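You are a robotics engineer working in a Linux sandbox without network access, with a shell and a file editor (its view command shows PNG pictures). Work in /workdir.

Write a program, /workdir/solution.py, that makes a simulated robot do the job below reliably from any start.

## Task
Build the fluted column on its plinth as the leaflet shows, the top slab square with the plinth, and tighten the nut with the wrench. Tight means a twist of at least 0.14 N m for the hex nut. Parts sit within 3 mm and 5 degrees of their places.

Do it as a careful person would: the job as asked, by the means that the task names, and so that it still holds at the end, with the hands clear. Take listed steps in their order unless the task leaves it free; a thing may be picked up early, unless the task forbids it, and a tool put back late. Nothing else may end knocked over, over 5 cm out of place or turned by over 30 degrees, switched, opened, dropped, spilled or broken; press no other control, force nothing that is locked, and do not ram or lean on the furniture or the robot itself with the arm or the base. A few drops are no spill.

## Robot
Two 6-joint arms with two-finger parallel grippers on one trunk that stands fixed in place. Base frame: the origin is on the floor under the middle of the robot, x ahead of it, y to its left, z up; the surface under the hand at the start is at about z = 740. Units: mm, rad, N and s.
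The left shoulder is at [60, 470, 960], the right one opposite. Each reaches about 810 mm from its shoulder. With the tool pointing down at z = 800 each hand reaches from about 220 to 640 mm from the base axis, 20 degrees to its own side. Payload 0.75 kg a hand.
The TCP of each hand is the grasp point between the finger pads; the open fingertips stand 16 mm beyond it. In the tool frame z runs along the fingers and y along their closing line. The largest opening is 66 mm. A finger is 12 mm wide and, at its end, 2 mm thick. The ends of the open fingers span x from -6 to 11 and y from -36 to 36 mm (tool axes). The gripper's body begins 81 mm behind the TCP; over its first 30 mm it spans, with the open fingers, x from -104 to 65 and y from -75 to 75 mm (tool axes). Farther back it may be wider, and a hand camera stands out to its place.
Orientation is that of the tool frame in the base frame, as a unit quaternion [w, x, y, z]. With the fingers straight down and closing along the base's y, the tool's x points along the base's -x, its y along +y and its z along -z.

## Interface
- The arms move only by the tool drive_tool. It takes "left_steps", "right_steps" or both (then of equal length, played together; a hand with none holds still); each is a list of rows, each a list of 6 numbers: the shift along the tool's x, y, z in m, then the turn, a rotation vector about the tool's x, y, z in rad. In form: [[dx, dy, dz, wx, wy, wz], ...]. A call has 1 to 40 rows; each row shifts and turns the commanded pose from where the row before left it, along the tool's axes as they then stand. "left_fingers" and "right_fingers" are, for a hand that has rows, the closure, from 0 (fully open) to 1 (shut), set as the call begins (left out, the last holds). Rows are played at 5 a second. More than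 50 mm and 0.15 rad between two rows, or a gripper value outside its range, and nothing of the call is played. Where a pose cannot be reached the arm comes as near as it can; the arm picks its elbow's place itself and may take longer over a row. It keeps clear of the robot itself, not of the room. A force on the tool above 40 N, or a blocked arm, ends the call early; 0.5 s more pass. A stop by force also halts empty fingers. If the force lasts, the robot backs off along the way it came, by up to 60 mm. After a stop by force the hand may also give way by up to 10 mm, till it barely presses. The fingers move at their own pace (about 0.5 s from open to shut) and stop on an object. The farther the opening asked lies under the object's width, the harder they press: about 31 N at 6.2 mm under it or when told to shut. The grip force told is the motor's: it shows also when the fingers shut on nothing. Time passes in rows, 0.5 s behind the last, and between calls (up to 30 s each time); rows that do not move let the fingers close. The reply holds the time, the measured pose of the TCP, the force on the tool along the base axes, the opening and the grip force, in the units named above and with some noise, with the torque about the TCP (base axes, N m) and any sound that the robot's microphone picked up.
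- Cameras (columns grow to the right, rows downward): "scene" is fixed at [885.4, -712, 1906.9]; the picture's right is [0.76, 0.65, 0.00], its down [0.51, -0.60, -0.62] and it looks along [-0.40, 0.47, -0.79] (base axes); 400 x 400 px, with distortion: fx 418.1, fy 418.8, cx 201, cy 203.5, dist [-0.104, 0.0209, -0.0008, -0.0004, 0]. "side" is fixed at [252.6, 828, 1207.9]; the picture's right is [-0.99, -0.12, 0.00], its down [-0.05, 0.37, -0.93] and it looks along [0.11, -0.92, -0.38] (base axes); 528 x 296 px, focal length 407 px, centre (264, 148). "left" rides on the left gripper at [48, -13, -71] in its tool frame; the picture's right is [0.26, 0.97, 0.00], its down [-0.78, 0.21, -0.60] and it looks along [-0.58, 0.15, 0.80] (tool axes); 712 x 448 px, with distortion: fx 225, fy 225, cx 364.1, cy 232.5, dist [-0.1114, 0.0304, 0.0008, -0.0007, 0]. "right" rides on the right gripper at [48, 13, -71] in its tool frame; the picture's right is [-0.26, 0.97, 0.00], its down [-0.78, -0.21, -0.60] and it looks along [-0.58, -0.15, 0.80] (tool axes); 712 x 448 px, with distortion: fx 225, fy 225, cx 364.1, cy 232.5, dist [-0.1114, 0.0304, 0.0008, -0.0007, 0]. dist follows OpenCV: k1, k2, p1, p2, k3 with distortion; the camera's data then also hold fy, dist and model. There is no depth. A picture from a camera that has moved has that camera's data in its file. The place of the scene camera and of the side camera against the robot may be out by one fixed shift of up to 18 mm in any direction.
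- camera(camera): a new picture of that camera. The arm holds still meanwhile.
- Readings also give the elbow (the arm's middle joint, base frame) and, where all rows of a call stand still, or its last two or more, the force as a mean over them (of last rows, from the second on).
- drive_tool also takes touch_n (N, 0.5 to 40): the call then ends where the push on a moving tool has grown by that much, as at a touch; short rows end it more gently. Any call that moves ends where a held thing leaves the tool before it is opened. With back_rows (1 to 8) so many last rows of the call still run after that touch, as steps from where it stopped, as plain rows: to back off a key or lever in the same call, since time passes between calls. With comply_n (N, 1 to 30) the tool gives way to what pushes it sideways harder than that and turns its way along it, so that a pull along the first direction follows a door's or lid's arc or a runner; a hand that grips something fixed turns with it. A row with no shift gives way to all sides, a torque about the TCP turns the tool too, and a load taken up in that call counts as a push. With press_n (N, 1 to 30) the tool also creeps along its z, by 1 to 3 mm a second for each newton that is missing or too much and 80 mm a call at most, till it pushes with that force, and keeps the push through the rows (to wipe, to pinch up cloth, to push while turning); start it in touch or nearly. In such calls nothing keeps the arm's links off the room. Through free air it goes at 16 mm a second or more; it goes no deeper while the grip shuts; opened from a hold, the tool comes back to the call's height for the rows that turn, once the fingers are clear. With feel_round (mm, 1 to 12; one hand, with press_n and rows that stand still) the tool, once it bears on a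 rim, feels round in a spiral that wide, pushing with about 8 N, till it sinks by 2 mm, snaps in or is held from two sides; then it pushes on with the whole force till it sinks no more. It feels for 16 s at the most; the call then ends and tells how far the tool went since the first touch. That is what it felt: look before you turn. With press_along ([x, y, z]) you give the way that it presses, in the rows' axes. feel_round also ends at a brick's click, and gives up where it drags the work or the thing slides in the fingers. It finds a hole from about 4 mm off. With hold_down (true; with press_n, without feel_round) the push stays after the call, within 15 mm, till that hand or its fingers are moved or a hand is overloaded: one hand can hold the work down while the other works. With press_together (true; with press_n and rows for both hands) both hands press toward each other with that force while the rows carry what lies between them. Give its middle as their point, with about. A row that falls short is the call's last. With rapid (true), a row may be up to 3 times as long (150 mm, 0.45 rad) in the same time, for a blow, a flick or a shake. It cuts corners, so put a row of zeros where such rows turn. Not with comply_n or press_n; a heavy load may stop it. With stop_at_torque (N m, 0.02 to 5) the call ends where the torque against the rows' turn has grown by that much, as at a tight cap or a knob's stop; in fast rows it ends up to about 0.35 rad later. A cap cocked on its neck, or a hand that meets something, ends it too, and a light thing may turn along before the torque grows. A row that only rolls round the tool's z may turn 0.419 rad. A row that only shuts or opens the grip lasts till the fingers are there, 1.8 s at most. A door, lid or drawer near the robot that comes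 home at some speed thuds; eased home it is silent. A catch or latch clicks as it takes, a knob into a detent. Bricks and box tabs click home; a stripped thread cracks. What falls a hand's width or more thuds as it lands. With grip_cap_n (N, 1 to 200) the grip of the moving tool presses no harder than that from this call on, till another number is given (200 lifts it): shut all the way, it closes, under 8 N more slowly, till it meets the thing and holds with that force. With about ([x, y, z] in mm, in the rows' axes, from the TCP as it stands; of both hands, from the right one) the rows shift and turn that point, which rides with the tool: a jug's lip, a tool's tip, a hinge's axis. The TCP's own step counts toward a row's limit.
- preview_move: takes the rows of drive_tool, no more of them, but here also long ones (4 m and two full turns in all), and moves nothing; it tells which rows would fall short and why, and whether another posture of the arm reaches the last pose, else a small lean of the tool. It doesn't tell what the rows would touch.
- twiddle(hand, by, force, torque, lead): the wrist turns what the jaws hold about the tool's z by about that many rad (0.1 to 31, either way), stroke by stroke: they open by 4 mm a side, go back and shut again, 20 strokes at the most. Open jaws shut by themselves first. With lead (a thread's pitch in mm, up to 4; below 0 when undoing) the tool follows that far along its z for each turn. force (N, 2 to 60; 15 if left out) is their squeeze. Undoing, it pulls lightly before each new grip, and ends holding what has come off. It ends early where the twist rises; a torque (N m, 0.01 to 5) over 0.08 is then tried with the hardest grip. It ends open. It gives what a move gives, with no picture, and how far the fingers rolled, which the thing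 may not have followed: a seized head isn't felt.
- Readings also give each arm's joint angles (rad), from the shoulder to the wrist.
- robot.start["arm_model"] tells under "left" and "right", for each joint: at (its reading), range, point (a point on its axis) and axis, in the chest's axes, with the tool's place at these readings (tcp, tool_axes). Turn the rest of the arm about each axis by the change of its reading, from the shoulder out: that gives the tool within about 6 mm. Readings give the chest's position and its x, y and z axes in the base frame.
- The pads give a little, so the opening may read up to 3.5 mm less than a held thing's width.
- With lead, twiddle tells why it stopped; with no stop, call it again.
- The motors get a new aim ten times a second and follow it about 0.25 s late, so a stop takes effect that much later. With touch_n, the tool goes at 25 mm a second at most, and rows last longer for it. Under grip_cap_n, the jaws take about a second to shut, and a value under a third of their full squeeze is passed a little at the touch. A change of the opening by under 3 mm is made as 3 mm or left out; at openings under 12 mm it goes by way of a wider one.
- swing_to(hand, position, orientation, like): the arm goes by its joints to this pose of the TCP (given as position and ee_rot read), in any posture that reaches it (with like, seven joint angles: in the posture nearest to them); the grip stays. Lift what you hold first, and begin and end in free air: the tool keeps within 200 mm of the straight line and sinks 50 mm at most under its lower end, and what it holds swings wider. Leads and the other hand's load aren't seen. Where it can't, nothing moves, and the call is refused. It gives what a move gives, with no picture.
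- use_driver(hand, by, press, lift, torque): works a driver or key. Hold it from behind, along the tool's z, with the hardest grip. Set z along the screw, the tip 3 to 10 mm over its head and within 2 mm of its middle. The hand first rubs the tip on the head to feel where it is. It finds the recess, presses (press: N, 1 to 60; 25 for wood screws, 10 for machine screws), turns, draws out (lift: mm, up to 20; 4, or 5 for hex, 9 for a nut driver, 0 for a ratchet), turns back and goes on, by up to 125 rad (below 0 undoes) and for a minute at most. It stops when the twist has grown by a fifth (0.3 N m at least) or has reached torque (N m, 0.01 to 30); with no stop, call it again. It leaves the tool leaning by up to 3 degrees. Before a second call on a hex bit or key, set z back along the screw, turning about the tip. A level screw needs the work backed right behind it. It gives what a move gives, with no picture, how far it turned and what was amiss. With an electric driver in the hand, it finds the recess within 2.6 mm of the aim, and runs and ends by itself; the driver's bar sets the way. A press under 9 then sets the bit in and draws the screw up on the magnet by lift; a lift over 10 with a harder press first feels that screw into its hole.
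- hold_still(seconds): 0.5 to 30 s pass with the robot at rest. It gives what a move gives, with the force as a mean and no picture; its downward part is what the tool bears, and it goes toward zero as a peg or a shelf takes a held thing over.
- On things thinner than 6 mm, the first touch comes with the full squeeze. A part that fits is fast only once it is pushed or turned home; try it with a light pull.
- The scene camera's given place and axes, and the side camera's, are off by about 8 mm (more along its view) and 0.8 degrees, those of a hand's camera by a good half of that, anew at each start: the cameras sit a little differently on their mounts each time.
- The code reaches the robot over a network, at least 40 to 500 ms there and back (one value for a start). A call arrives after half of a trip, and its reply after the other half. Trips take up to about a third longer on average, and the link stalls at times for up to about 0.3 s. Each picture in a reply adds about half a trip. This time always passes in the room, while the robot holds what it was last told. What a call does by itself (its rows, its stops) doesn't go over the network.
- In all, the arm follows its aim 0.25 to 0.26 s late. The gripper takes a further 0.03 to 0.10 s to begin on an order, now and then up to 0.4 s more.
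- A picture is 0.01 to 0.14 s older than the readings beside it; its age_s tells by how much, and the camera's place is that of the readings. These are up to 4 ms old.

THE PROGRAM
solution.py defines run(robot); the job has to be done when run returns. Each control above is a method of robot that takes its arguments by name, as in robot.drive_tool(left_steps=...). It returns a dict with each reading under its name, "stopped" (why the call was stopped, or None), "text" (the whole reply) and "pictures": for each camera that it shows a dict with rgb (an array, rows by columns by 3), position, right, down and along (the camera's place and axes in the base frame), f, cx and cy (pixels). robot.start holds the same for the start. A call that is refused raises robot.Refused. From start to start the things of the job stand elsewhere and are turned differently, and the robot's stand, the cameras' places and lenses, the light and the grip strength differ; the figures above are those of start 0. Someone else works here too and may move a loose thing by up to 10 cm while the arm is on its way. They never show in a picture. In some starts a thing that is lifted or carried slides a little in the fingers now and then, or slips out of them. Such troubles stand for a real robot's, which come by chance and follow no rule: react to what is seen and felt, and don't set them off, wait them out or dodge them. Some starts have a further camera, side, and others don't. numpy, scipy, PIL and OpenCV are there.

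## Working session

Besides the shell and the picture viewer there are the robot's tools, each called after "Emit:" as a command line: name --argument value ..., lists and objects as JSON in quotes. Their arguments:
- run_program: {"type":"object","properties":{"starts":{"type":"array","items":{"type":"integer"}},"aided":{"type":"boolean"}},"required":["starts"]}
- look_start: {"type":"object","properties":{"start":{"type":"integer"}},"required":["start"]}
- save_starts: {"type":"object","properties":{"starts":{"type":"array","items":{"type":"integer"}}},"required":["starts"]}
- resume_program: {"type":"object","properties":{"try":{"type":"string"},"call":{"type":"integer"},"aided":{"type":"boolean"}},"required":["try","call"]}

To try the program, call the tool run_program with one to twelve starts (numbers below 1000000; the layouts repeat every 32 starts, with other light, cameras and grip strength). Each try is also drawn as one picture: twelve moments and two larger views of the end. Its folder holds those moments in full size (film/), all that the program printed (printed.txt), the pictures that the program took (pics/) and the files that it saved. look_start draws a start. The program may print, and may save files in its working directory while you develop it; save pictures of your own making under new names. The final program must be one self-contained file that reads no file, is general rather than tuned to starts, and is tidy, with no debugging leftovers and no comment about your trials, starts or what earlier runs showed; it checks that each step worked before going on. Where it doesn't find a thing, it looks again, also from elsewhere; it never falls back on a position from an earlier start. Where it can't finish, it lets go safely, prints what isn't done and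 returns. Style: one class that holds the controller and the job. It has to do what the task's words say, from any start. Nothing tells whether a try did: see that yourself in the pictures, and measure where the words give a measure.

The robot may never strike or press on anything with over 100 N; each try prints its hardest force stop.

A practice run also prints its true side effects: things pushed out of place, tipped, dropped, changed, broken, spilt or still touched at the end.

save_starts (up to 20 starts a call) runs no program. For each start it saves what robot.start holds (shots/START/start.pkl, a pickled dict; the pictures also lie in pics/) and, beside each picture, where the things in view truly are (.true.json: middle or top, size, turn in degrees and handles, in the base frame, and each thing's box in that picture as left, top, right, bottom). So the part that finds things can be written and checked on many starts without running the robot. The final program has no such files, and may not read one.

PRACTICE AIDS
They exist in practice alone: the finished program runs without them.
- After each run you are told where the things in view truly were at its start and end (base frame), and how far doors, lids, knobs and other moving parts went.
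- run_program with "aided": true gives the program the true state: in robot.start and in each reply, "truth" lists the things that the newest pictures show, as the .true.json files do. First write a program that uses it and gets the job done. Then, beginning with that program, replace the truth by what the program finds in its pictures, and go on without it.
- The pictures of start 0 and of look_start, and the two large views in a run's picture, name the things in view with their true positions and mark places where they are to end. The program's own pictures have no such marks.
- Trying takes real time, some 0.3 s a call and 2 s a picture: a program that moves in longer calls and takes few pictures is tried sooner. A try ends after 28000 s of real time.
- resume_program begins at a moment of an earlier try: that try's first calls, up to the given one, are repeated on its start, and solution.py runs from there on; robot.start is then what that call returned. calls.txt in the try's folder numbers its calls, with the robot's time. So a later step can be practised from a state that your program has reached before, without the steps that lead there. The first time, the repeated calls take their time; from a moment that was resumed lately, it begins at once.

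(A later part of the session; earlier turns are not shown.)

```bash
cd /workdir && wc -l src/*.py && cat src/70_job.py
```

```text
   304 src/10_geom.py
    39 src/15_hand.py
   203 src/20_plan.py
   211 src/25_mesh.py
   159 src/30_parts.py
   143 src/40_find.py
   403 src/50_ctrl.py
   151 src/55_stock.py
   313 src/60_carry.py
   252 src/70_job.py
    85 src/80_run.py
  2263 total

    # ------------------------------------------------------------ the steps of the job

    def on_plinth(self, z):
        return self.plinth.pose @ shift(z=z)

    def off_axis(self, pose):
        return np.linalg.norm((pose[:3, 3] - self.plinth.pose[:3, 3])[:2])

    def seats(self, kind):
        """The empty places in the column for parts of this kind."""
        place = SEATS[kind.name][0]
        if kind is not STAVE:
            return alike(kind, self.plinth.pose @ place)
        slots = [self.plinth.pose @ rot_z(k * np.pi / 4) @ place for k in range(8)]
        return [slot for slot in slots if all(gap(part.fitted, slot)[0] > 8 for part in self.column())]

    def note_if_seated(self, part):
        """Counts a part as fitted if it was seen in a place of its kind; the nut may be anywhere down the thread."""
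        for seat in self.seats(part.kind):
            if part.kind is NUT:
                seat = seat @ shift(z=np.clip(part.pose[2, 3] - seat[2, 3], STRAP_TOP - ROD_TOP + 4.7, 0))
            off = inv(seat) @ part.pose
            if (np.abs([*off[:3, 3], *np.degrees([np.arccos(min(off[2, 2], 1)), heading(off)])]) < SEATS[part.kind.name][1]).all():
                part.fitted, part.pose = seat, seat @ rot_z(heading(off) * (part.kind is not STAVE))
                return

    def askew(self, kind):
        """The poses in which a top ring may hang on the tenons, caught on one of them."""
        room = (TENON_TOP - SEATS[kind.name][0][2, 3]) / (2 * kind.inner) if kind in TOP_RINGS else 0
        return [self.on_plinth(TENON_TOP) @ rot_z(way) @ shift(0.5 - kind.inner, 0, -1.85 * kind.inner * np.sin(tilt)) @ rot_y(-tilt) @ shift(kind.inner)
                for way in deg(np.arange(0, 360, 30)) for tilt in (0.62 * room, room) if room]

    def seat(self, hand, seat):
        """Lets the load go over its place and looks whether it has come to rest there."""
        part = self.held[hand]
        self.let_go(hand, seat, self.askew(part.kind))
        self.note_if_seated(part)

    def fit_base_ring(self):
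        part = self.loose(BASE_RING)[0]
        heights = (32, 32, 7, 3) if self.off_axis(part.pose) < 25 else (205, 32, 110, 7, 3)
        carry = self.bring(part, [([seat @ shift(z=z) for z in heights], 0) for seat in self.seats(BASE_RING)])
        hand, seat = carry.hand, carry.way[-1] @ shift(z=-3)
        self.guide(hand, [seat @ shift(z=9)], [1.5, 1.5, 1.5, 1, 1, 5], tries=2)
        self.gauge(hand)
        self.guide(hand, [seat @ shift(z=6.5)], [0.4, 0.4, 1.0, 0.7, 0.7, 5], speed=2)
        drop = max(STEP_TOP - PLINTH_TOP + 0.3 - self.fingertip_level(hand), 1)
        self.guide(hand, [seat @ shift(z=drop)], [0.6, 0.6, 1.2, 1.5, 1.5, 5], speed=2, tries=3, touching=True)
        self.seat(hand, seat)

    def fingertip_level(self, hand):
        """The height of the fingertips' lower corner in the load's own axes."""
        return apply(inv(self.held[hand].in_hand), TIP + [[TIP_HALF, 0, 0], [-TIP_HALF, 0, 0]])[:, 2].min()

    def fit_stave(self):
        """Stands the next stave in a slot: of all pairings of staves with slots, a pair that is easy now."""
        for part in self.loose():
            if part.kind is not STAVE and self.setbacks < 2 and self.hemmed_in_later(part):
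                self.bring(part, [])
        staves, slots = self.loose(STAVE), self.seats(STAVE)
        astray = [part for part in staves if self.off_axis(part.pose) < 65]
        if astray:
            staves, slots = astray[:1], [min(slots, key=lambda slot: gap(slot, astray[0].pose)[0])]
        ways = [[([slot @ shift(22, 0, 34)] * 2 + [slot @ shift(-0.8, 0, 22), slot @ shift(-0.7, 0, drop)], extra)
                 for drop, extra in ((3, 0), (10, 1))] for slot in slots]
        puts = [self.puts(staves[0], way, ignoring=staves) for way in ways]
        ideal = np.array([carry_costs(self.takes(part, ignoring=staves), puts) for part in staves])
        puts = [self.puts(Part(STAVE, None), way) for way in ways]
        present = np.array([carry_costs(self.takes(part), puts) for part in staves])
        urgent = np.array([self.hemmed_in_later(part) for part in staves])[:, None]
        i, j = min(zip(*linear_sum_assignment(ideal + 0.3 * present)), key=lambda pair: (present - 0.5 * ideal - 12 * urgent)[pair])
        carry = self.bring(staves[i], ways[j])
        hand, way = carry.hand, carry.way
        self.guide(hand, [way[2] @ shift(6)], [2, 1.0, 1.5, 0.6, 0.8, 2], tries=3)
        self.guide(hand, [way[2]], [0.7, 0.7, 1.4, 0.4, 0.5, 1.2], speed=3, tries=6, touching=True)
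        self.guide(hand, [way[3]], [1.5, 0.8, 1.8, 0.5, 0.6, 1.5], speed=3, tries=4, touching=True)
        self.seat(hand, slots[j])

    def fit_top_ring(self, kind):
        """Slips a ring over the tenons like a lid, the side away from the fingers first, and lets it slide home."""
        stages = [dipped(kind, *stage) for stage in (STRAIGHT if kind is SLAB else ROLLING)]
        above = shift(z=4 - apply(stages[0], kind.mesh.points)[:, 2].min()) @ stages[0]
        rise = shift(z=TENON_TOP - SEATS[kind.name][0][2, 3])
        carry = self.bring(self.loose(kind)[0], [([seat @ rise @ step for step in [shift(z=20) @ above, above, *stages, shift(z=1.5)]], 0)
                                                 for seat in self.seats(kind)[::max(kind.turns // 8, 1)]])
        hand, top = carry.hand, carry.way[-1] @ shift(z=-1.5)
        home = shift(0.6 if kind is SLAB else 3, 0, -6.3) @ rot_y(-deg(3))
        for attempt in range(4):
            self.guide(hand, [top @ stages[0]], [1.2, 0.6, 1.2, 0.7, 1, 2], speed=2.5, tries=5, touching=True)
            self.guide(hand, [top @ step for step in stages[1:] + [home]], [1.2, 1.5, 1.0, 1.5, 1.5, 2], speed=1.5, tries=2, touching=True)
            self.gauge(hand)
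            rim = apply(inv(top) @ self.load_pose(hand), at_height(circle(kind.inner), 0))
            if rim[:, 2].max() < -2.0:
                return self.seat(hand, top @ inv(rise))
            self.guide(hand, [top @ shift(z=6) @ stages[-1], top @ above], [3, 3, 3, 2, 2, 3], speed=3, tries=0)
            self.gauge(hand)
        raise Trouble(f"the {kind.name} does not go over the tenons")

    def thread_on(self, hand, top, depth):
        """Lowers the load's hole over the rod's tip by so much; top is its pose on the tip."""
        for attempt in range(5):
            aside = shift(*self.rng.normal(0, 0.4 * min(attempt, 2), 2))
            self.guide(hand, [top @ aside @ shift(z=2.5)], [0.4, 0.4, 0.9, 0.8, 0.8, 2], speed=4)
            self.guide(hand, [top @ aside @ shift(z=-depth)], [1, 1, 1, 1, 1, 2], speed=1.5, tries=0, touching=True)
            self.gauge(hand)
            if (inv(top) @ self.load_pose(hand))[2, 3] < -depth / 2:
                return
            self.guide(hand, [top @ shift(z=6)], [2, 2, 2, 2, 2, 3], speed=3, tries=0)
            self.gauge(hand)
        raise Trouble(f"the {self.held[hand].kind.name} does not go onto the rod")

    def fit_strap(self):
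        part = self.loose(STRAP)[0]
        heights = (26, 26, 8, 1) if self.off_axis(part.pose) < 8 else (32, 23, 8, 1)
        carry = self.bring(part, [([seat @ shift(z=z) for z in heights], 0) for seat in self.seats(STRAP)])
        seat = carry.way[-1] @ shift(z=-1)
        self.thread_on(carry.hand, seat @ shift(z=ROD_TOP - SLAB_TOP), 5.5)
        self.guide(carry.hand, [seat @ shift(z=1.5)], [1.5, 1.5, 1.2, 1.5, 1.5, 0.8], speed=2.5, tries=4, touching=True)
        self.seat(carry.hand, seat)

    def start_nut(self):
        """Sets the nut on the rod's thread and gives it its first turn."""
        part, tops = self.loose(NUT)[0], [self.on_plinth(ROD_TOP) @ rot_z(yaw) for yaw in deg(np.arange(0, 360, 15))]
        ways = [([top @ shift(z=20), top @ shift(z=7)] + [top @ shift(z=-4) @ rot_z(-a) for a in deg(np.arange(0, sweep + 1, 30))], extra)
                for top in tops for sweep, extra in ((120, 0), (60, 1.5))]
        carry = self.bring(part, ways)
        hand, sweep = carry.hand, deg(30) * (len(carry.way) - 3)
        self.thread_on(hand, carry.way[2] @ shift(z=4), 4.7)
        seat = carry.way[2] @ shift(z=-0.7)
        with suppress(Trouble):
            self.swivel(hand, self.local @ seat, inv(part.in_hand), 0, -sweep, PITCH * sweep / (2 * np.pi))
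        self.seat(hand, seat @ rot_z(-sweep))

    def nut_on_rod(self):
        return next(part for part in self.column() if part.kind is NUT)

    def spot_nut(self, nut, view):
        """Finds the nut's height and turn on the rod; returns how far (rad) it is turned from where it was thought."""
        self.local = self.sight(view)
        view.move(inv(self.local))
        fit = best_fit(NUT.mesh, [nut.pose @ rot_z(a) for a in deg([0, 20, -20])], [view], [0.7, 0.7, 1.5, 0.03, 0.03, 0.2],
                       self.blockers([nut]))
        if fit.score < 0.3:
            raise Trouble("the nut is not to be seen on the rod")
        off = wrap(heading(inv(nut.pose) @ fit.pose), np.pi / 3)
        nut.pose = self.on_plinth(fit.pose[2, 3] - self.plinth.pose[2, 3]) @ rot_z(heading(inv(self.plinth.pose) @ nut.pose) + off)
        nut.fitted = nut.pose
        return off

    def plan_strokes(self, nut):
        """The hand and grasp, the nut's pose at the start of a stroke, and the widest sweep that is easy."""
        solids, best = self.standing([nut], sunk=4), None
        for sweep, hand, pose in itertools.product(deg([180, 120, 60]), SIDE, alike(NUT, nut.pose)):
            station = Station(hand, NUT, [pose @ rot_z(-a) for a in np.linspace(sweep + 0.05, -0.15, 9)], solids, 8, self.whim(NUT))
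            for k in np.argsort(station.bound):
                rest = NUT.grasps[k].cost + 10 / sweep
                if station.bound[k] + rest < (best.cost if best else np.inf) and np.isfinite(station.cost(k)):
                    best = Record(cost=station.bound[k] + rest, hand=hand, grasp=NUT.grasps[k], start=pose, sweep=sweep)
        if not best:
            raise Trouble("no hand can turn the nut")
        return best

    def spin(self, hand, axis, hold, start, stop):
        """Grips the nut lightly, turns it from one angle toward the other and lets go; returns the angle reached."""
        T = axis @ rot_z(start) @ hold
        self.slide(hand, T, speed=3, rest=1, learn=False)
        self.settle(hand, T, shift(*TIP), [1.5, 1.2, 1.1, 2, 2, 3], tries=2, learn=False)
        self.fingers(hand, 0, rest=2, grip_cap_n=LIGHT_GRIP)
        try:
            self.swivel(hand, axis, hold, start, stop, PITCH * (start - stop) / (2 * np.pi))
        except Trouble:
            stop = (start + stop) / 2 + heading(rot_z(-(start + stop) / 2) @ inv(axis) @ self.tool(hand) @ inv(hold))
        self.fingers(hand, NUT_CLEAR, grip_cap_n=200)
        return stop

    def run_nut_down(self):
        """Spins the nut down to the strap.  The last strokes are odd twelfths of a turn, so its flats show if it stays behind."""
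        nut = self.nut_on_rod()
        plan, twelfth = self.plan_strokes(nut), deg(30)
        hand, tool = plan.hand, plan.grasp.tool
        nut.pose = plan.start
        self.park(OTHER[hand])
        self.fingers(hand, NUT_CLEAR)
        self.travel(hand, inverse(hand, nut.pose @ shift(z=16) @ tool))
        self.slide(hand, nut.pose @ shift(z=4) @ tool, rest=2)
        self.spot_nut(nut, self.picture(hand))
        heights, stalls = [], 0
        while stalls < 2:
            heights.append(nut.pose[2, 3] - self.plinth.pose[2, 3] - STRAP_TOP)
            left = np.median(heights[-3:])
            if len(heights) > 100 or (len(heights) > 16 and left > 1.5 and np.median(heights[-16:-13]) - left < 0.8):
                raise Trouble("the nut does not run down")
            level = shift(z=nut.pose[2, 3] - plan.start[2, 3]) @ plan.start
            start = wrap(heading(inv(level) @ nut.pose) + twelfth / 2, 2 * twelfth) - twelfth / 2
            count = max(round((start + plan.sweep) / twelfth - 0.3), 1)
            if left < 0.6 + plan.sweep / 4:
                count = 3 if count >= 3 and not stalls else 1
            stop = self.spin(hand, self.local @ level, shift(z=-np.clip(left - 1.2, -0.4, 2)) @ tool, start, start - count * twelfth)
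            level = level @ shift(z=PITCH * (stop - start) / (2 * np.pi))
            anew = wrap(stop + twelfth / 2, 2 * twelfth) - twelfth / 2
            self.swivel(hand, self.local @ level @ shift(z=2.5), tool, stop, anew, -1.0, deg(7.8), rest=2)
            self.trail[hand] = [shift(z=25) @ self.tool(hand)]
            nut.pose = level @ rot_z(anew)
            behind = self.spot_nut(nut, self.picture(hand))
            stalls = stalls + 1 if abs(behind) > deg(11) and left < 1.5 else 0
        self.withdraw(hand)
        self.snug, self.turned = True, 0.0

    def twist_felt(self, hand):
        """The clockwise twist (N m) on the load, from the last joint's torque and from how far that joint trails."""
        axis, trailing = self.tool(hand)[:3, 2], SIDE[hand] * (self.read_joints(hand) - self.command[hand])[5]
        return ((ROLL_STIFFNESS * trailing - axis @ self.reply[hand + "_wrist_torque"]) / 2 - ROLL_FRICTION) / abs(axis[2])

    def pull_spanner(self, hand, axis, start, stop):
        """Turns the spanner in small steps from one angle toward the other, until the nut is tight; returns the angle reached."""
        tool, twists, step = inv(self.held[hand].in_hand), [0.0], deg(5)
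        while start - step > stop - 0.01 and not self.tight:
            self.swivel(hand, self.local @ axis, tool, start, start - step, step=step / 2.5, rest=2)
            start -= step
            twists.append(self.twist_felt(hand))
            self.turned += step * (twists[-1] > 0.03)
            self.tight = min(twists[-2:]) > (TIGHT if self.turned > TIGHT_TURN else 1.7 * TIGHT)
        return start

    def tighten(self):
        """Sets the spanner on the nut's flats and turns it, stroke by stroke, until the twist is felt."""
        nut, part, beside, flats = self.nut_on_rod(), self.loose(SPANNER)[0], shift(-22, 0, 6), deg(31.5)
        jaws = [(nut.pose @ rot_z(flats + k * deg(15)), k % 4 / 4) for k in range(24)]
        carry = self.bring(part, [([jaw @ shift(z=20) @ beside, jaw @ beside]
                                   + [jaw @ rot_z(-a) @ shift(x) for a in np.linspace(0, sweep, 4) for x in (-20, 0)], lost + narrow)
                                  for jaw, lost in jaws for sweep, narrow in ((deg(105), 0), (deg(75), 1.5))])
        hand, first = carry.hand, carry.way[3]
        last, angle = heading(inv(first) @ carry.way[-1]), 0.0
        for stroke in range(8):
            start = -((heading(inv(nut.pose) @ first) - flats + 0.01) % deg(60)) + 0.01
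            if abs(start - angle) > 0.02:
                self.swivel(hand, self.local @ first, beside @ inv(part.in_hand), angle, start, rest=2)
                self.gauge(hand)
            self.guide(hand, [first @ rot_z(start) @ shift(-16)], [1.5, 0.5, 0.7, 1, 0.7, 0.8], speed=2.5, tries=7)
            self.guide(hand, [first @ rot_z(start)], [1.2, 1.2, 1.2, 1, 1, 1], speed=2, tries=1, touching=True)
            try:
                self.pull_spanner(hand, first, start, last)
            finally:
                angle = heading(inv(first) @ self.load_pose(hand)) + deg(4.7)
                jaw, tool = self.local @ first @ rot_z(angle), inv(part.in_hand)
                nut.pose = nut.fitted = first @ rot_z(angle - deg(30))
                self.withdraw(hand, jaw @ tool, jaw @ shift(-20) @ tool, jaw @ beside @ tool, speed=3)
            if self.tight:
                self.withdraw(hand, shift(z=20) @ self.tool(hand))
                return self.unload(hand)
        raise Trouble("the nut does not come tight")
```

```bash
cd /workdir && cat src/50_ctrl.py
```

```text
# ---------------------------------------------------------------- the controller and the job

class Trouble(Exception):
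    """A step that did not work out."""


class Part:
    """A thing of the job: where it is, or how it sits in a hand; fitted is its place in the column, once it is there."""

    def __init__(self, kind, pose):
        self.kind, self.pose, self.in_hand, self.fitted = kind, pose, None, None


STILL, ROW_UNITS = [0.0] * 6, np.array([1000, 1000, 1000, 1, 1, 1])
LIFT, TAKE_PLAY, PUT_PLAY = 25.0, 6.5, 2.5
SEEN = 0.35
MOST_STEPS, MOST_SETBACKS = 45, 6
SPOTS = np.array([(x, y) for x in range(230, 760, 45) for y in range(-600, 601, 45)], float)
AWKWARD, LIGHT_GRIP, NUT_CLEAR = 6.0, 5.0, 28.0
ROLL_STIFFNESS, ROLL_FRICTION = 10.4, 0.03
# The twist aimed at, and the least turn from finger-tight after which it is believed.
TIGHT, TIGHT_TURN = 0.21, deg(68)
# Stages of slipping a ring over the tenons: the arc of their rim that it covers (degrees from the fingers), and which way
# and how far (mm) it is pushed meanwhile.  Rolling passes one side at a time; the slab has no room to tilt enough for that.
ROLLING = [(105, 255, 180, 7), (90, 270, 180, 6), (90, 270, 55, 3), (45, 270, 50, 3), (45, 270, -50, 3), (45, 315, -50, 3), (45, 315, 0, 3)]
STRAIGHT = [(110, 250, 180, 3), (90, 270, 180, 1.5), (48, 312, 0, 0.6)]
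SMALLEST_STEP = deg([0.10, 0.06, 0.14, 0.3, 0.25, 0.3])
MOST_LAG = deg([0.3, 0.7, 0.7, 0.6, 0.6, 0.6])
LANDING_SPREAD = deg([0.06, 0.04, 0.08, 0.18, 0.15, 0.15])
# Poses of the left hand, mirrored for the right: x, y, z, the way it leans, how far, and its roll (degrees).
PARK = (300, 400, 1100, -15, 15, 0)
SURVEY = [(260, 570, 1050, -75, 35, 75), (460, 520, 1110, 120, 0, 135), (370, 440, 1070, 90, 15, -180),
          (520, 80, 1080, -90, 50, 0), (260, 160, 1080, -15, 55, 180), (250, 70, 1060, -15, 5, 15),
          (620, 220, 1070, -45, 30, 180), (580, 480, 1080, -60, 30, -135), (550, 480, 1080, -75, 65, 180),
          (390, 350, 1110, -30, 40, 180)]


def posture(hand, x, y, z, way, lean, roll):
    s = SIDE[hand]
    return inverse(hand, shift(x, y * s, z) @ rot_z(deg(way) * s) @ rot_y(-deg(lean)) @ rot_z(deg(roll) * s) @ DOWN)


def alike(kind, pose):
    return [pose @ rot_z(2 * np.pi * k / kind.turns) for k in range(kind.turns)]


def twins(kind, pose):
    """The poses that look much like this one from above."""
    middle = shift(*kind.mesh.middle)
    flips = [np.eye(4)] + [rot_z(np.pi)] * (kind.turns == 1)
    if kind is STAVE and abs(pose[2, 2]) < 0.7:
        flips += [rot_x(np.pi), rot_y(np.pi)]
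    return [pose @ middle @ flip @ inv(middle) for flip in flips]


def propped(kind, pose):
    """The twins of a level pose; for a stave also poses with one end up, in which its outline may lie elsewhere along it."""
    poses = twins(kind, pose)
    if kind is STAVE:
        poses += [twin @ shift(z=along) @ rot_y(0.18 * np.sign(-twin[2, 0])) for twin in poses for along in (-30, 0, 30)]
    return poses


def dipped(kind, start, stop, toward=0, push=0, steepest=15):
    """A top ring's pose from the middle of the tenons' tops, tilted so that it covers their rim between two angles (degrees)."""
    low, hinge = rot_z(deg(start + stop) / 2 - np.pi), -kind.inner * np.cos(deg(stop - start) / 2)
    room = TENON_TOP - SEATS[kind.name][0][2, 3] - 2
    tilt = min(deg(steepest), np.arcsin(room / max(kind.outer + hinge, room)))
    return shift(*circle(push, 1, deg(toward))[0]) @ low @ shift(hinge) @ rot_y(-tilt) @ shift(-hinge) @ inv(low)


def rows_along(start, poses):
    """Rows through these poses, and where they end.  The robot reads four decimals, so each row mends the last."""
    rows = []
    for T in poses:
        rows.append(np.round(pose_twist(inv(start) @ T) / ROW_UNITS, 4).tolist())
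        start = start @ twist_pose(rows[-1] * ROW_UNITS)
    return rows, start


class ColumnBuilder:
    """Moves the two arms, looks through their cameras and builds the column."""

    def __init__(self, robot):
        self.robot = robot
        self.reply = robot.start
        self.rng = np.random.default_rng(0)
        self.errors = {hand: np.zeros(len(ERROR_PRIOR)) for hand in SIDE}
        STAND.update(NOMINAL)
        self.command = {hand: self.read_joints(hand) for hand in SIDE}
        self.aim = {hand: forward(hand, self.command[hand]) for hand in SIDE}
        self.adrift = {hand: True for hand in SIDE}
        self.lag = {hand: np.zeros((2, 6)) for hand in SIDE}
        self.rising = {hand: np.zeros(6, bool) for hand in SIDE}
        self.held = {hand: None for hand in SIDE}
        self.trail = {hand: [] for hand in SIDE}
        self.setbacks, self.calibrated, self.in_doubt = 0, False, True
        self.parts, self.lost, self.fixtures, self.table = [], [], [Part(UNSEEN, np.eye(4))], TABLE
        self.survey = self.plinth = self.spanner_home = None
        self.local = np.eye(4)
        self.snug, self.turned, self.tight = False, 0.0, False

    # ------------------------------------------------------------ readings

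    def read_joints(self, hand):
        """The motors' angles, from the joint readings and the finer reading of the tool's pose."""
        q = np.delete(np.array(self.reply[hand + "_joint angles"], float), 2)
        w, x, y, z = self.reply[hand + "_ee_rot"]
        T = forward(hand, q, NOMINAL[hand])
        miss = np.r_[self.reply[hand + "_position"] - T[:3, 3],
                     (Rotation.from_quat([x, y, z, w]) * Rotation.from_matrix(T[:3, :3].T)).as_rotvec()]
        weight = np.array([10, 10, 10, 1500, 1500, 1500.0])
        J = jacobian(hand, q) * weight[:, None]
        return q + np.linalg.solve(J.T @ J + 1200.0 ** 2 * np.eye(6), J.T @ (miss * weight))

    def joints(self, hand):
        return self.read_joints(hand) + self.errors[hand][:6]

    def tool(self, hand):
        return forward(hand, self.joints(hand))

    def width(self, hand):
        return float(self.reply[hand + "_width"])

    # ------------------------------------------------------------ motion

    def rest_error(self, hand, q, rising):
        """Where a joint comes to rest against its command, after rising or falling to q."""
        forearm = np.sin(q[1] + q[2])
        lever = 0.42 * np.sin(q[1] + 0.196) + 0.3 * forearm
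        down = deg([0.12, 4.83 * lever - 0.13, 0.86 * forearm, 0.27, 0.26, 0.14]) + self.lag[hand][0]
        up = deg([-0.2, 1.37 * lever - 0.48, 0.48 * forearm - 0.44, -0.21, -0.16, -0.22]) + self.lag[hand][1]
        return np.where(rising, up, down)

    def play(self, hand, commands, rest=0, **options):
        """Plays commanded joint angles, in shorter rows where they lie far apart, then so many rows of rest."""
        poses = []
        for last, q in zip([self.command[hand], *commands], commands):
            length, angle = gap(forward(hand, last), forward(hand, q))
            count = int(max(length / 46, angle / 0.14, np.abs(q - last).max() / 0.3)) + 1
            poses += [forward(hand, step) for step in np.linspace(last, q, count + 1)[1:]]
        rows, self.aim[hand] = rows_along(self.aim[hand], poses)
        rows += [STILL] * rest
        for first in range(0, len(rows), 40):
            try:
                self.reply = self.robot.drive_tool(**{hand + "_steps": rows[first:first + 40]}, **options)
                hitch = self.reply["stopped"] or next((key for key in self.reply if "out of reach" in key), None)
            except self.robot.Refused as refusal:
                hitch = str(refusal)
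            if hitch:
                self.command[hand], self.adrift[hand] = self.read_joints(hand), True
                raise Trouble(f"the {hand} arm was stopped: {hitch}")
        if len(commands):
            self.command[hand] = commands[-1]

    def commands_for(self, hand, path):
        """Commands under which the joints, with their friction, pass through these true angles."""
        commands, last, command = [], self.joints(hand), self.command[hand]
        rising, moved = self.rising[hand].copy(), np.zeros(6, bool)
        for q in path:
            going = np.abs(q - last) > np.where(moved & (rising == (q > last)), 1e-9, SMALLEST_STEP / 2)
            rising, moved, last = np.where(going, q > last, rising), moved | going, np.where(going, q, last)
            command = np.where(going, q - self.errors[hand][:6] - self.rest_error(hand, q, rising), command)
            commands.append(np.clip(command, JOINT_LOW + 0.01, JOINT_HIGH - 0.01))
        return commands, rising, moved

    def track(self, hand, path, rest=0, learn=True, **options):
        """Moves through true joint angles, one a row, and learns how far the joints lag."""
        if self.adrift[hand]:
            self.anchor(hand)
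        commands, rising, moved = self.commands_for(hand, path)
        self.rising[hand] = rising
        self.play(hand, commands, rest, **options)
        if learn:
            miss = np.clip(self.joints(hand) - path[-1], -deg(0.8), deg(0.8))
            self.lag[hand][rising.astype(int), np.arange(6)] += 0.35 * miss * moved
            self.lag[hand] = np.clip(self.lag[hand], -MOST_LAG, MOST_LAG)

    def timed(self, hand, waypoints, room):
        """Joint angles a row apart along the waypoints: slow at each corner and where room is scarce."""
        path = []
        for a, b in zip(waypoints, waypoints[1:]):
            shares = np.linspace(0, 1, int(np.abs(b - a) @ JOINT_LEVERS / 8) + 3)
            Q = a + (b - a) * shares[:, None]
            points = body_points(hand, Q, room.balls)[0]
            stride = np.linalg.norm(np.diff(points, axis=0), axis=2).max(1)
            along = np.cumsum(stride) - stride / 2
            R = batch_frames(hand, Q)[2]
            angle = np.linalg.norm(np.diff(R, axis=0), axis=(1, 2)) / np.sqrt(2)
            speed = np.minimum(np.clip(room.clearance(Q)[1:] * 1.1, 12, 44), 5 + 3.2 * np.sqrt(np.minimum(along, stride.sum() - along)))
            clock = np.r_[0, np.cumsum(np.maximum(stride / speed, angle / 0.13) + 1e-6)]
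            path += [a + (b - a) * share for share in np.interp(np.linspace(0, clock[-1], int(clock[-1]) + 2)[1:], clock, shares)]
        return path

    def standing(self, without=(), sunk=0.0):
        """The solids of everything that stands or lies about, the table and its fixtures sunk by so much."""
        return (moved([TABLE_TOP], shift(z=self.table - sunk)) + [ROBOT_STAND]
                + [s for part in self.fixtures for s in moved(part.kind.solids, shift(z=-sunk) @ part.pose)]
                + [s for part in self.resting(without) for s in moved(part.kind.solids, part.pose)])

    def resting(self, without=()):
        return [part for part in self.parts if part not in without and part.in_hand is None]

    def room(self, hand):
        other, balls = OTHER[hand], hand_balls(hand, self.width(hand))
        solids = self.standing() + arm_solids(other, self.joints(other), self.width(other))
        load, other_load = self.held[hand], self.held[other]
        if load:
            balls = np.vstack([balls, np.c_[apply(load.in_hand, load.kind.balls[:, :3]), load.kind.balls[:, 3]]])
        if other_load:
            solids += moved(other_load.kind.solids, self.tool(other) @ other_load.in_hand)
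        return Room(hand, balls, solids)

    def allowed(self, hand, path):
        """Whether the robot itself would follow these true joint angles."""
        picks = path[::-(-len(path) // 38)] + path[-1:]
        rows = rows_along(self.aim[hand], [forward(hand, q) for q in self.commands_for(hand, picks)[0]])[0]
        return "every row is in reach" in self.robot.preview_move(**{hand + "_steps": rows})

    def travel(self, hand, goal, rest=2):
        """Goes to these true joint angles by a way that is clear of everything known."""
        if np.isnan(goal).any():
            raise Trouble(f"the {hand} arm cannot reach that far")
        for margin in 28, 36, 18, 10:
            if self.adrift[hand]:
                self.anchor(hand)
            room = self.room(hand)
            waypoints = room.path(self.joints(hand), goal, self.rng, margin)
            path = self.timed(hand, waypoints, room) if waypoints else None
            if path and self.allowed(hand, path):
                self.trail[hand] = []
                return self.track(hand, path, rest)
        raise Trouble(f"the {hand} arm found no way")

    def park(self, hand):
        if np.abs(self.joints(hand) - posture(hand, *PARK)).max() > 0.1:
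            self.travel(hand, posture(hand, *PARK), rest=0)

    def slide(self, hand, *poses, speed=8.0, rest=0, **options):
        """Moves the tool straight from pose to pose, speed mm a row, and notes the way back."""
        way = [self.tool(hand)]
        self.trail[hand] = self.trail[hand] + way + list(poses[:-1])
        for T in poses:
            length, angle = gap(way[-1], T)
            count = int(max(length / speed, angle / (0.012 * speed))) + 1
            shares = np.linspace(0, 1, count + 1)[1:]
            if count > 2:
                shares = np.r_[shares[:-1], 1 - 0.35 / count, 1]
            way += [between(way[-1], T, share) for share in shares]
        path = inverse(hand, np.array(way))
        if np.isnan(path).any() or np.abs(np.diff(path, axis=0)).max() > 1.5:
            raise Trouble(f"the {hand} arm cannot reach that far")
        self.track(hand, list(path[1:]), rest, **options)

    def withdraw(self, hand, *poses, speed=7.0, rest=0):
        """Leaves a narrow place through these poses, or else by the way that the tool came."""
        way_out = list(poses) or self.trail[hand][::-1]
        try:
            if way_out:
                self.slide(hand, *way_out, speed=speed, rest=rest)
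        finally:
            self.trail[hand] = way_out[-1:]
        self.trail[hand] = []

    def swivel(self, hand, axis, tool, start, stop, sink=0.0, step=deg(6.5), rest=1, **options):
        """Turns the tool, given in the axes of a pose, about that pose's z from one angle to another."""
        count = int(abs(stop - start) / step) + 1
        shares = np.r_[np.linspace(0, 1, count + 1)[1:-1], 1 - 0.35 / count, 1]
        path = inverse(hand, np.array([axis @ shift(z=-sink * s) @ rot_z(start + (stop - start) * s) @ tool for s in shares]))
        if np.isnan(path).any():
            raise Trouble(f"the {hand} arm cannot turn that far")
        self.track(hand, list(path), rest, learn=False, **options)

    def settle(self, hand, T, focus, allowed, tries=10, learn=True):
        """Nudges single joints until a frame on the tool is where tool pose T has it; returns what is still amiss.

        allowed: how far (mm, degrees) it may be off along and about its own axes."""
        weight = 1 / np.r_[allowed[:3], deg(allowed[3:])]
        for attempt in range(tries + 1):
            q = self.joints(hand)
            now = forward(hand, q) @ focus
            miss = pose_twist(inv(now) @ T @ focus)
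            if np.linalg.norm(miss * weight) < 1.3 + 0.09 * attempt or attempt == tries:
                return miss
            J = jacobian(hand, q)
            J[:3] += np.cross(J[3:].T, now[:3, 3] - forward(hand, q)[:3, 3]).T
            J, miss = np.vstack([now[:3, :3].T @ J[:3], now[:3, :3].T @ J[3:]]) * weight[:, None], miss * weight
            choices = []
            for chosen in map(np.array, itertools.product([False, True], repeat=6)):
                if chosen.any():
                    part = J[:, chosen]
                    step = np.zeros(6)
                    step[chosen] = np.linalg.solve(part.T @ part + 1000 * np.eye(chosen.sum()), part.T @ miss)
                    step = np.where(chosen, np.sign(step) * np.maximum(np.abs(step), SMALLEST_STEP), 0)
                    choices.append((((miss - J @ step) ** 2).sum() + ((J * LANDING_SPREAD * chosen) ** 2).sum(), step))
            self.track(hand, [q + min(choices, key=lambda choice: choice[0])[1]], 1, learn)

    def fingers(self, hand, width, rest=1, **options):
        """Opens or shuts the fingers to this width; 0 grips."""
        self.play(hand, [], rest, **{hand + "_fingers": float(np.clip(1 - width / OPEN, 0, 1))}, **options)

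    def anchor(self, hand):
        """Swings to where the arm already is, which makes its command known exactly."""
        q = self.read_joints(hand)
        q = q - self.rest_error(hand, q, self.rising[hand]) / 2 - self.rest_error(hand, q, ~self.rising[hand]) / 2
        T = forward(hand, q, NOMINAL[hand])
        x, y, z, w = Rotation.from_matrix(T[:3, :3]).as_quat()
        try:
            self.reply = self.robot.swing_to(hand=hand, position=T[:3, 3].tolist(), orientation=[w, x, y, z],
                                             like=np.insert(q, 2, 0.0).tolist())
        except self.robot.Refused:
            q = self.read_joints(hand)
        self.command[hand], self.aim[hand], self.adrift[hand] = q, forward(hand, q), False

    # ------------------------------------------------------------ looking

    def picture(self, hand):
        shot = self.robot.camera(camera=hand)["pictures"][hand]
        return View(hand, shot, {h: self.read_joints(h) for h in SIDE}, {h: self.width(h) for h in SIDE}, self.errors)

    def tour(self, scatter=0.0):
        """Pictures of the whole table from above, by each hand in turn; with scatter, from places a little off the usual ones."""
        views = []
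        for hand in SIDE:
            self.park(OTHER[hand])
            for stop in SURVEY:
                q = posture(hand, *stop + scatter * self.rng.uniform(-1, 1, 6) * [30, 30, 10, 12, 5, 12])
                with suppress(Trouble):
                    self.travel(hand, q if ease(q) > 0 else posture(hand, *stop))
                    views.append(self.picture(hand))
            self.park(hand)
        return views

    def calibrate(self):
        """Lifts the hands, tours the table and works out from the pictures where the arms and cameras truly are."""
        for hand in SIDE:
            q, rise = self.joints(hand), np.clip(1090 - self.tool(hand)[2, 3], 10, 150) / 520
            self.track(hand, list(np.linspace(q, q + np.array([0, -1.4, 0.9, 0, 0.2, 0]) * rise, 8)[1:]), learn=False)
        views = self.tour(scatter=min(self.setbacks, 1))
        errors, agreeing = calibrate_arms(views)
        if agreeing < 300:
            raise Trouble("the pictures do not tell how the arms stand")
        self.errors, self.calibrated = errors, True
        for hand in SIDE:
            STAND[hand], self.adrift[hand] = NOMINAL[hand] @ twist_pose(errors[hand][12:]), True
        for view in views:
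            view.adopt(self.errors)
        return views

    def vantage(self, hand, point, distance, elevation=(20, 60), way=None, keep_off=(), unlike=()):
        """Joint angles from which this hand's camera sees the point well; None if there are none.

        way: the favoured direction from the point to the camera; unlike: eyes whose directions add little."""
        count, s = 1500, SIDE[hand]
        axes = turns(2, self.rng.uniform(0, 2 * np.pi, count)) @ turns(1, deg(90 + self.rng.uniform(*elevation, count)))
        sight = axes[:, :, 2]
        eyes = point - sight * distance * self.rng.uniform(0.9, 1.6, (count, 1))
        poses = np.tile(np.eye(4), (count, 1, 1))
        poses[:, :3, :3] = (axes @ turns(2, self.rng.uniform(-np.pi, np.pi, count)) @ turns(1, deg(17.0) * np.ones(count))
                            @ turns(0, self.rng.uniform(-0.3, 0.3, count) + 0.08 * s))
        poses[:, :3, 3] = eyes - poses[:, :3, :3] @ MOUNT[hand][:3, 3]
        Q = inverse(hand, poses)
        spare = ease(Q)
        cost = (np.where(spare > 0.08, 0.1 / (np.abs(spare) + 0.01), np.inf) + 1.5 * np.linalg.norm(eyes - point, axis=1) / distance
                + np.nan_to_num(np.abs(Q - self.joints(hand))) @ JOINT_LEVERS / 1500)
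        if way is not None:
            cost += 1.5 * (sight @ unit(way))
        for eye in unlike:
            cost += 3 * np.maximum(sight @ unit(point - eye), 0) ** 4
        best = np.argsort(cost)[:250]
        best = best[np.isfinite(cost[best])]
        if not len(best):
            return None
        room = self.room(hand)
        room.solids += list(keep_off)
        lines = point - sight[best, None] * np.linspace(24, distance * 0.8, 16)[:, None]
        cost = (cost[best] + np.where(room.clearance(Q[best], 31) > 30, 0, np.inf)
                + 3 * (clearances(lines, 0.0, room.solids, 5).min(1) < 3))
        return Q[best[cost.argmin()]] if np.isfinite(cost.min()) else None

    def look_at(self, hand, point, distance, **wishes):
        """Takes this hand to a vantage and a picture from there; None if it finds none."""
        for attempt in range(3):
            q = self.vantage(hand, np.array(point, float), distance * 1.25 ** attempt, **wishes)
            if q is not None:
                with suppress(Trouble):
                    self.travel(hand, q)
                    return self.picture(hand)
        return None

    def look_round(self, point, distance, count, elevation):
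        """So many pictures of a point from different sides, by the nearer hand as far as it can take them."""
        views = []
        for hand in sorted(SIDE, key=lambda hand: np.linalg.norm(SHOULDER[hand] - point)):
            for attempt in range(count - len(views)):
                self.park(OTHER[hand])
                views += filter(None, [self.look_at(hand, point, distance, elevation=elevation, unlike=[view.eye for view in views])])
        return views

    def blockers(self, without=()):
        return [(part.kind.mesh, part.pose) for part in self.resting(without) + self.fixtures if part.kind is not UNSEEN]
```

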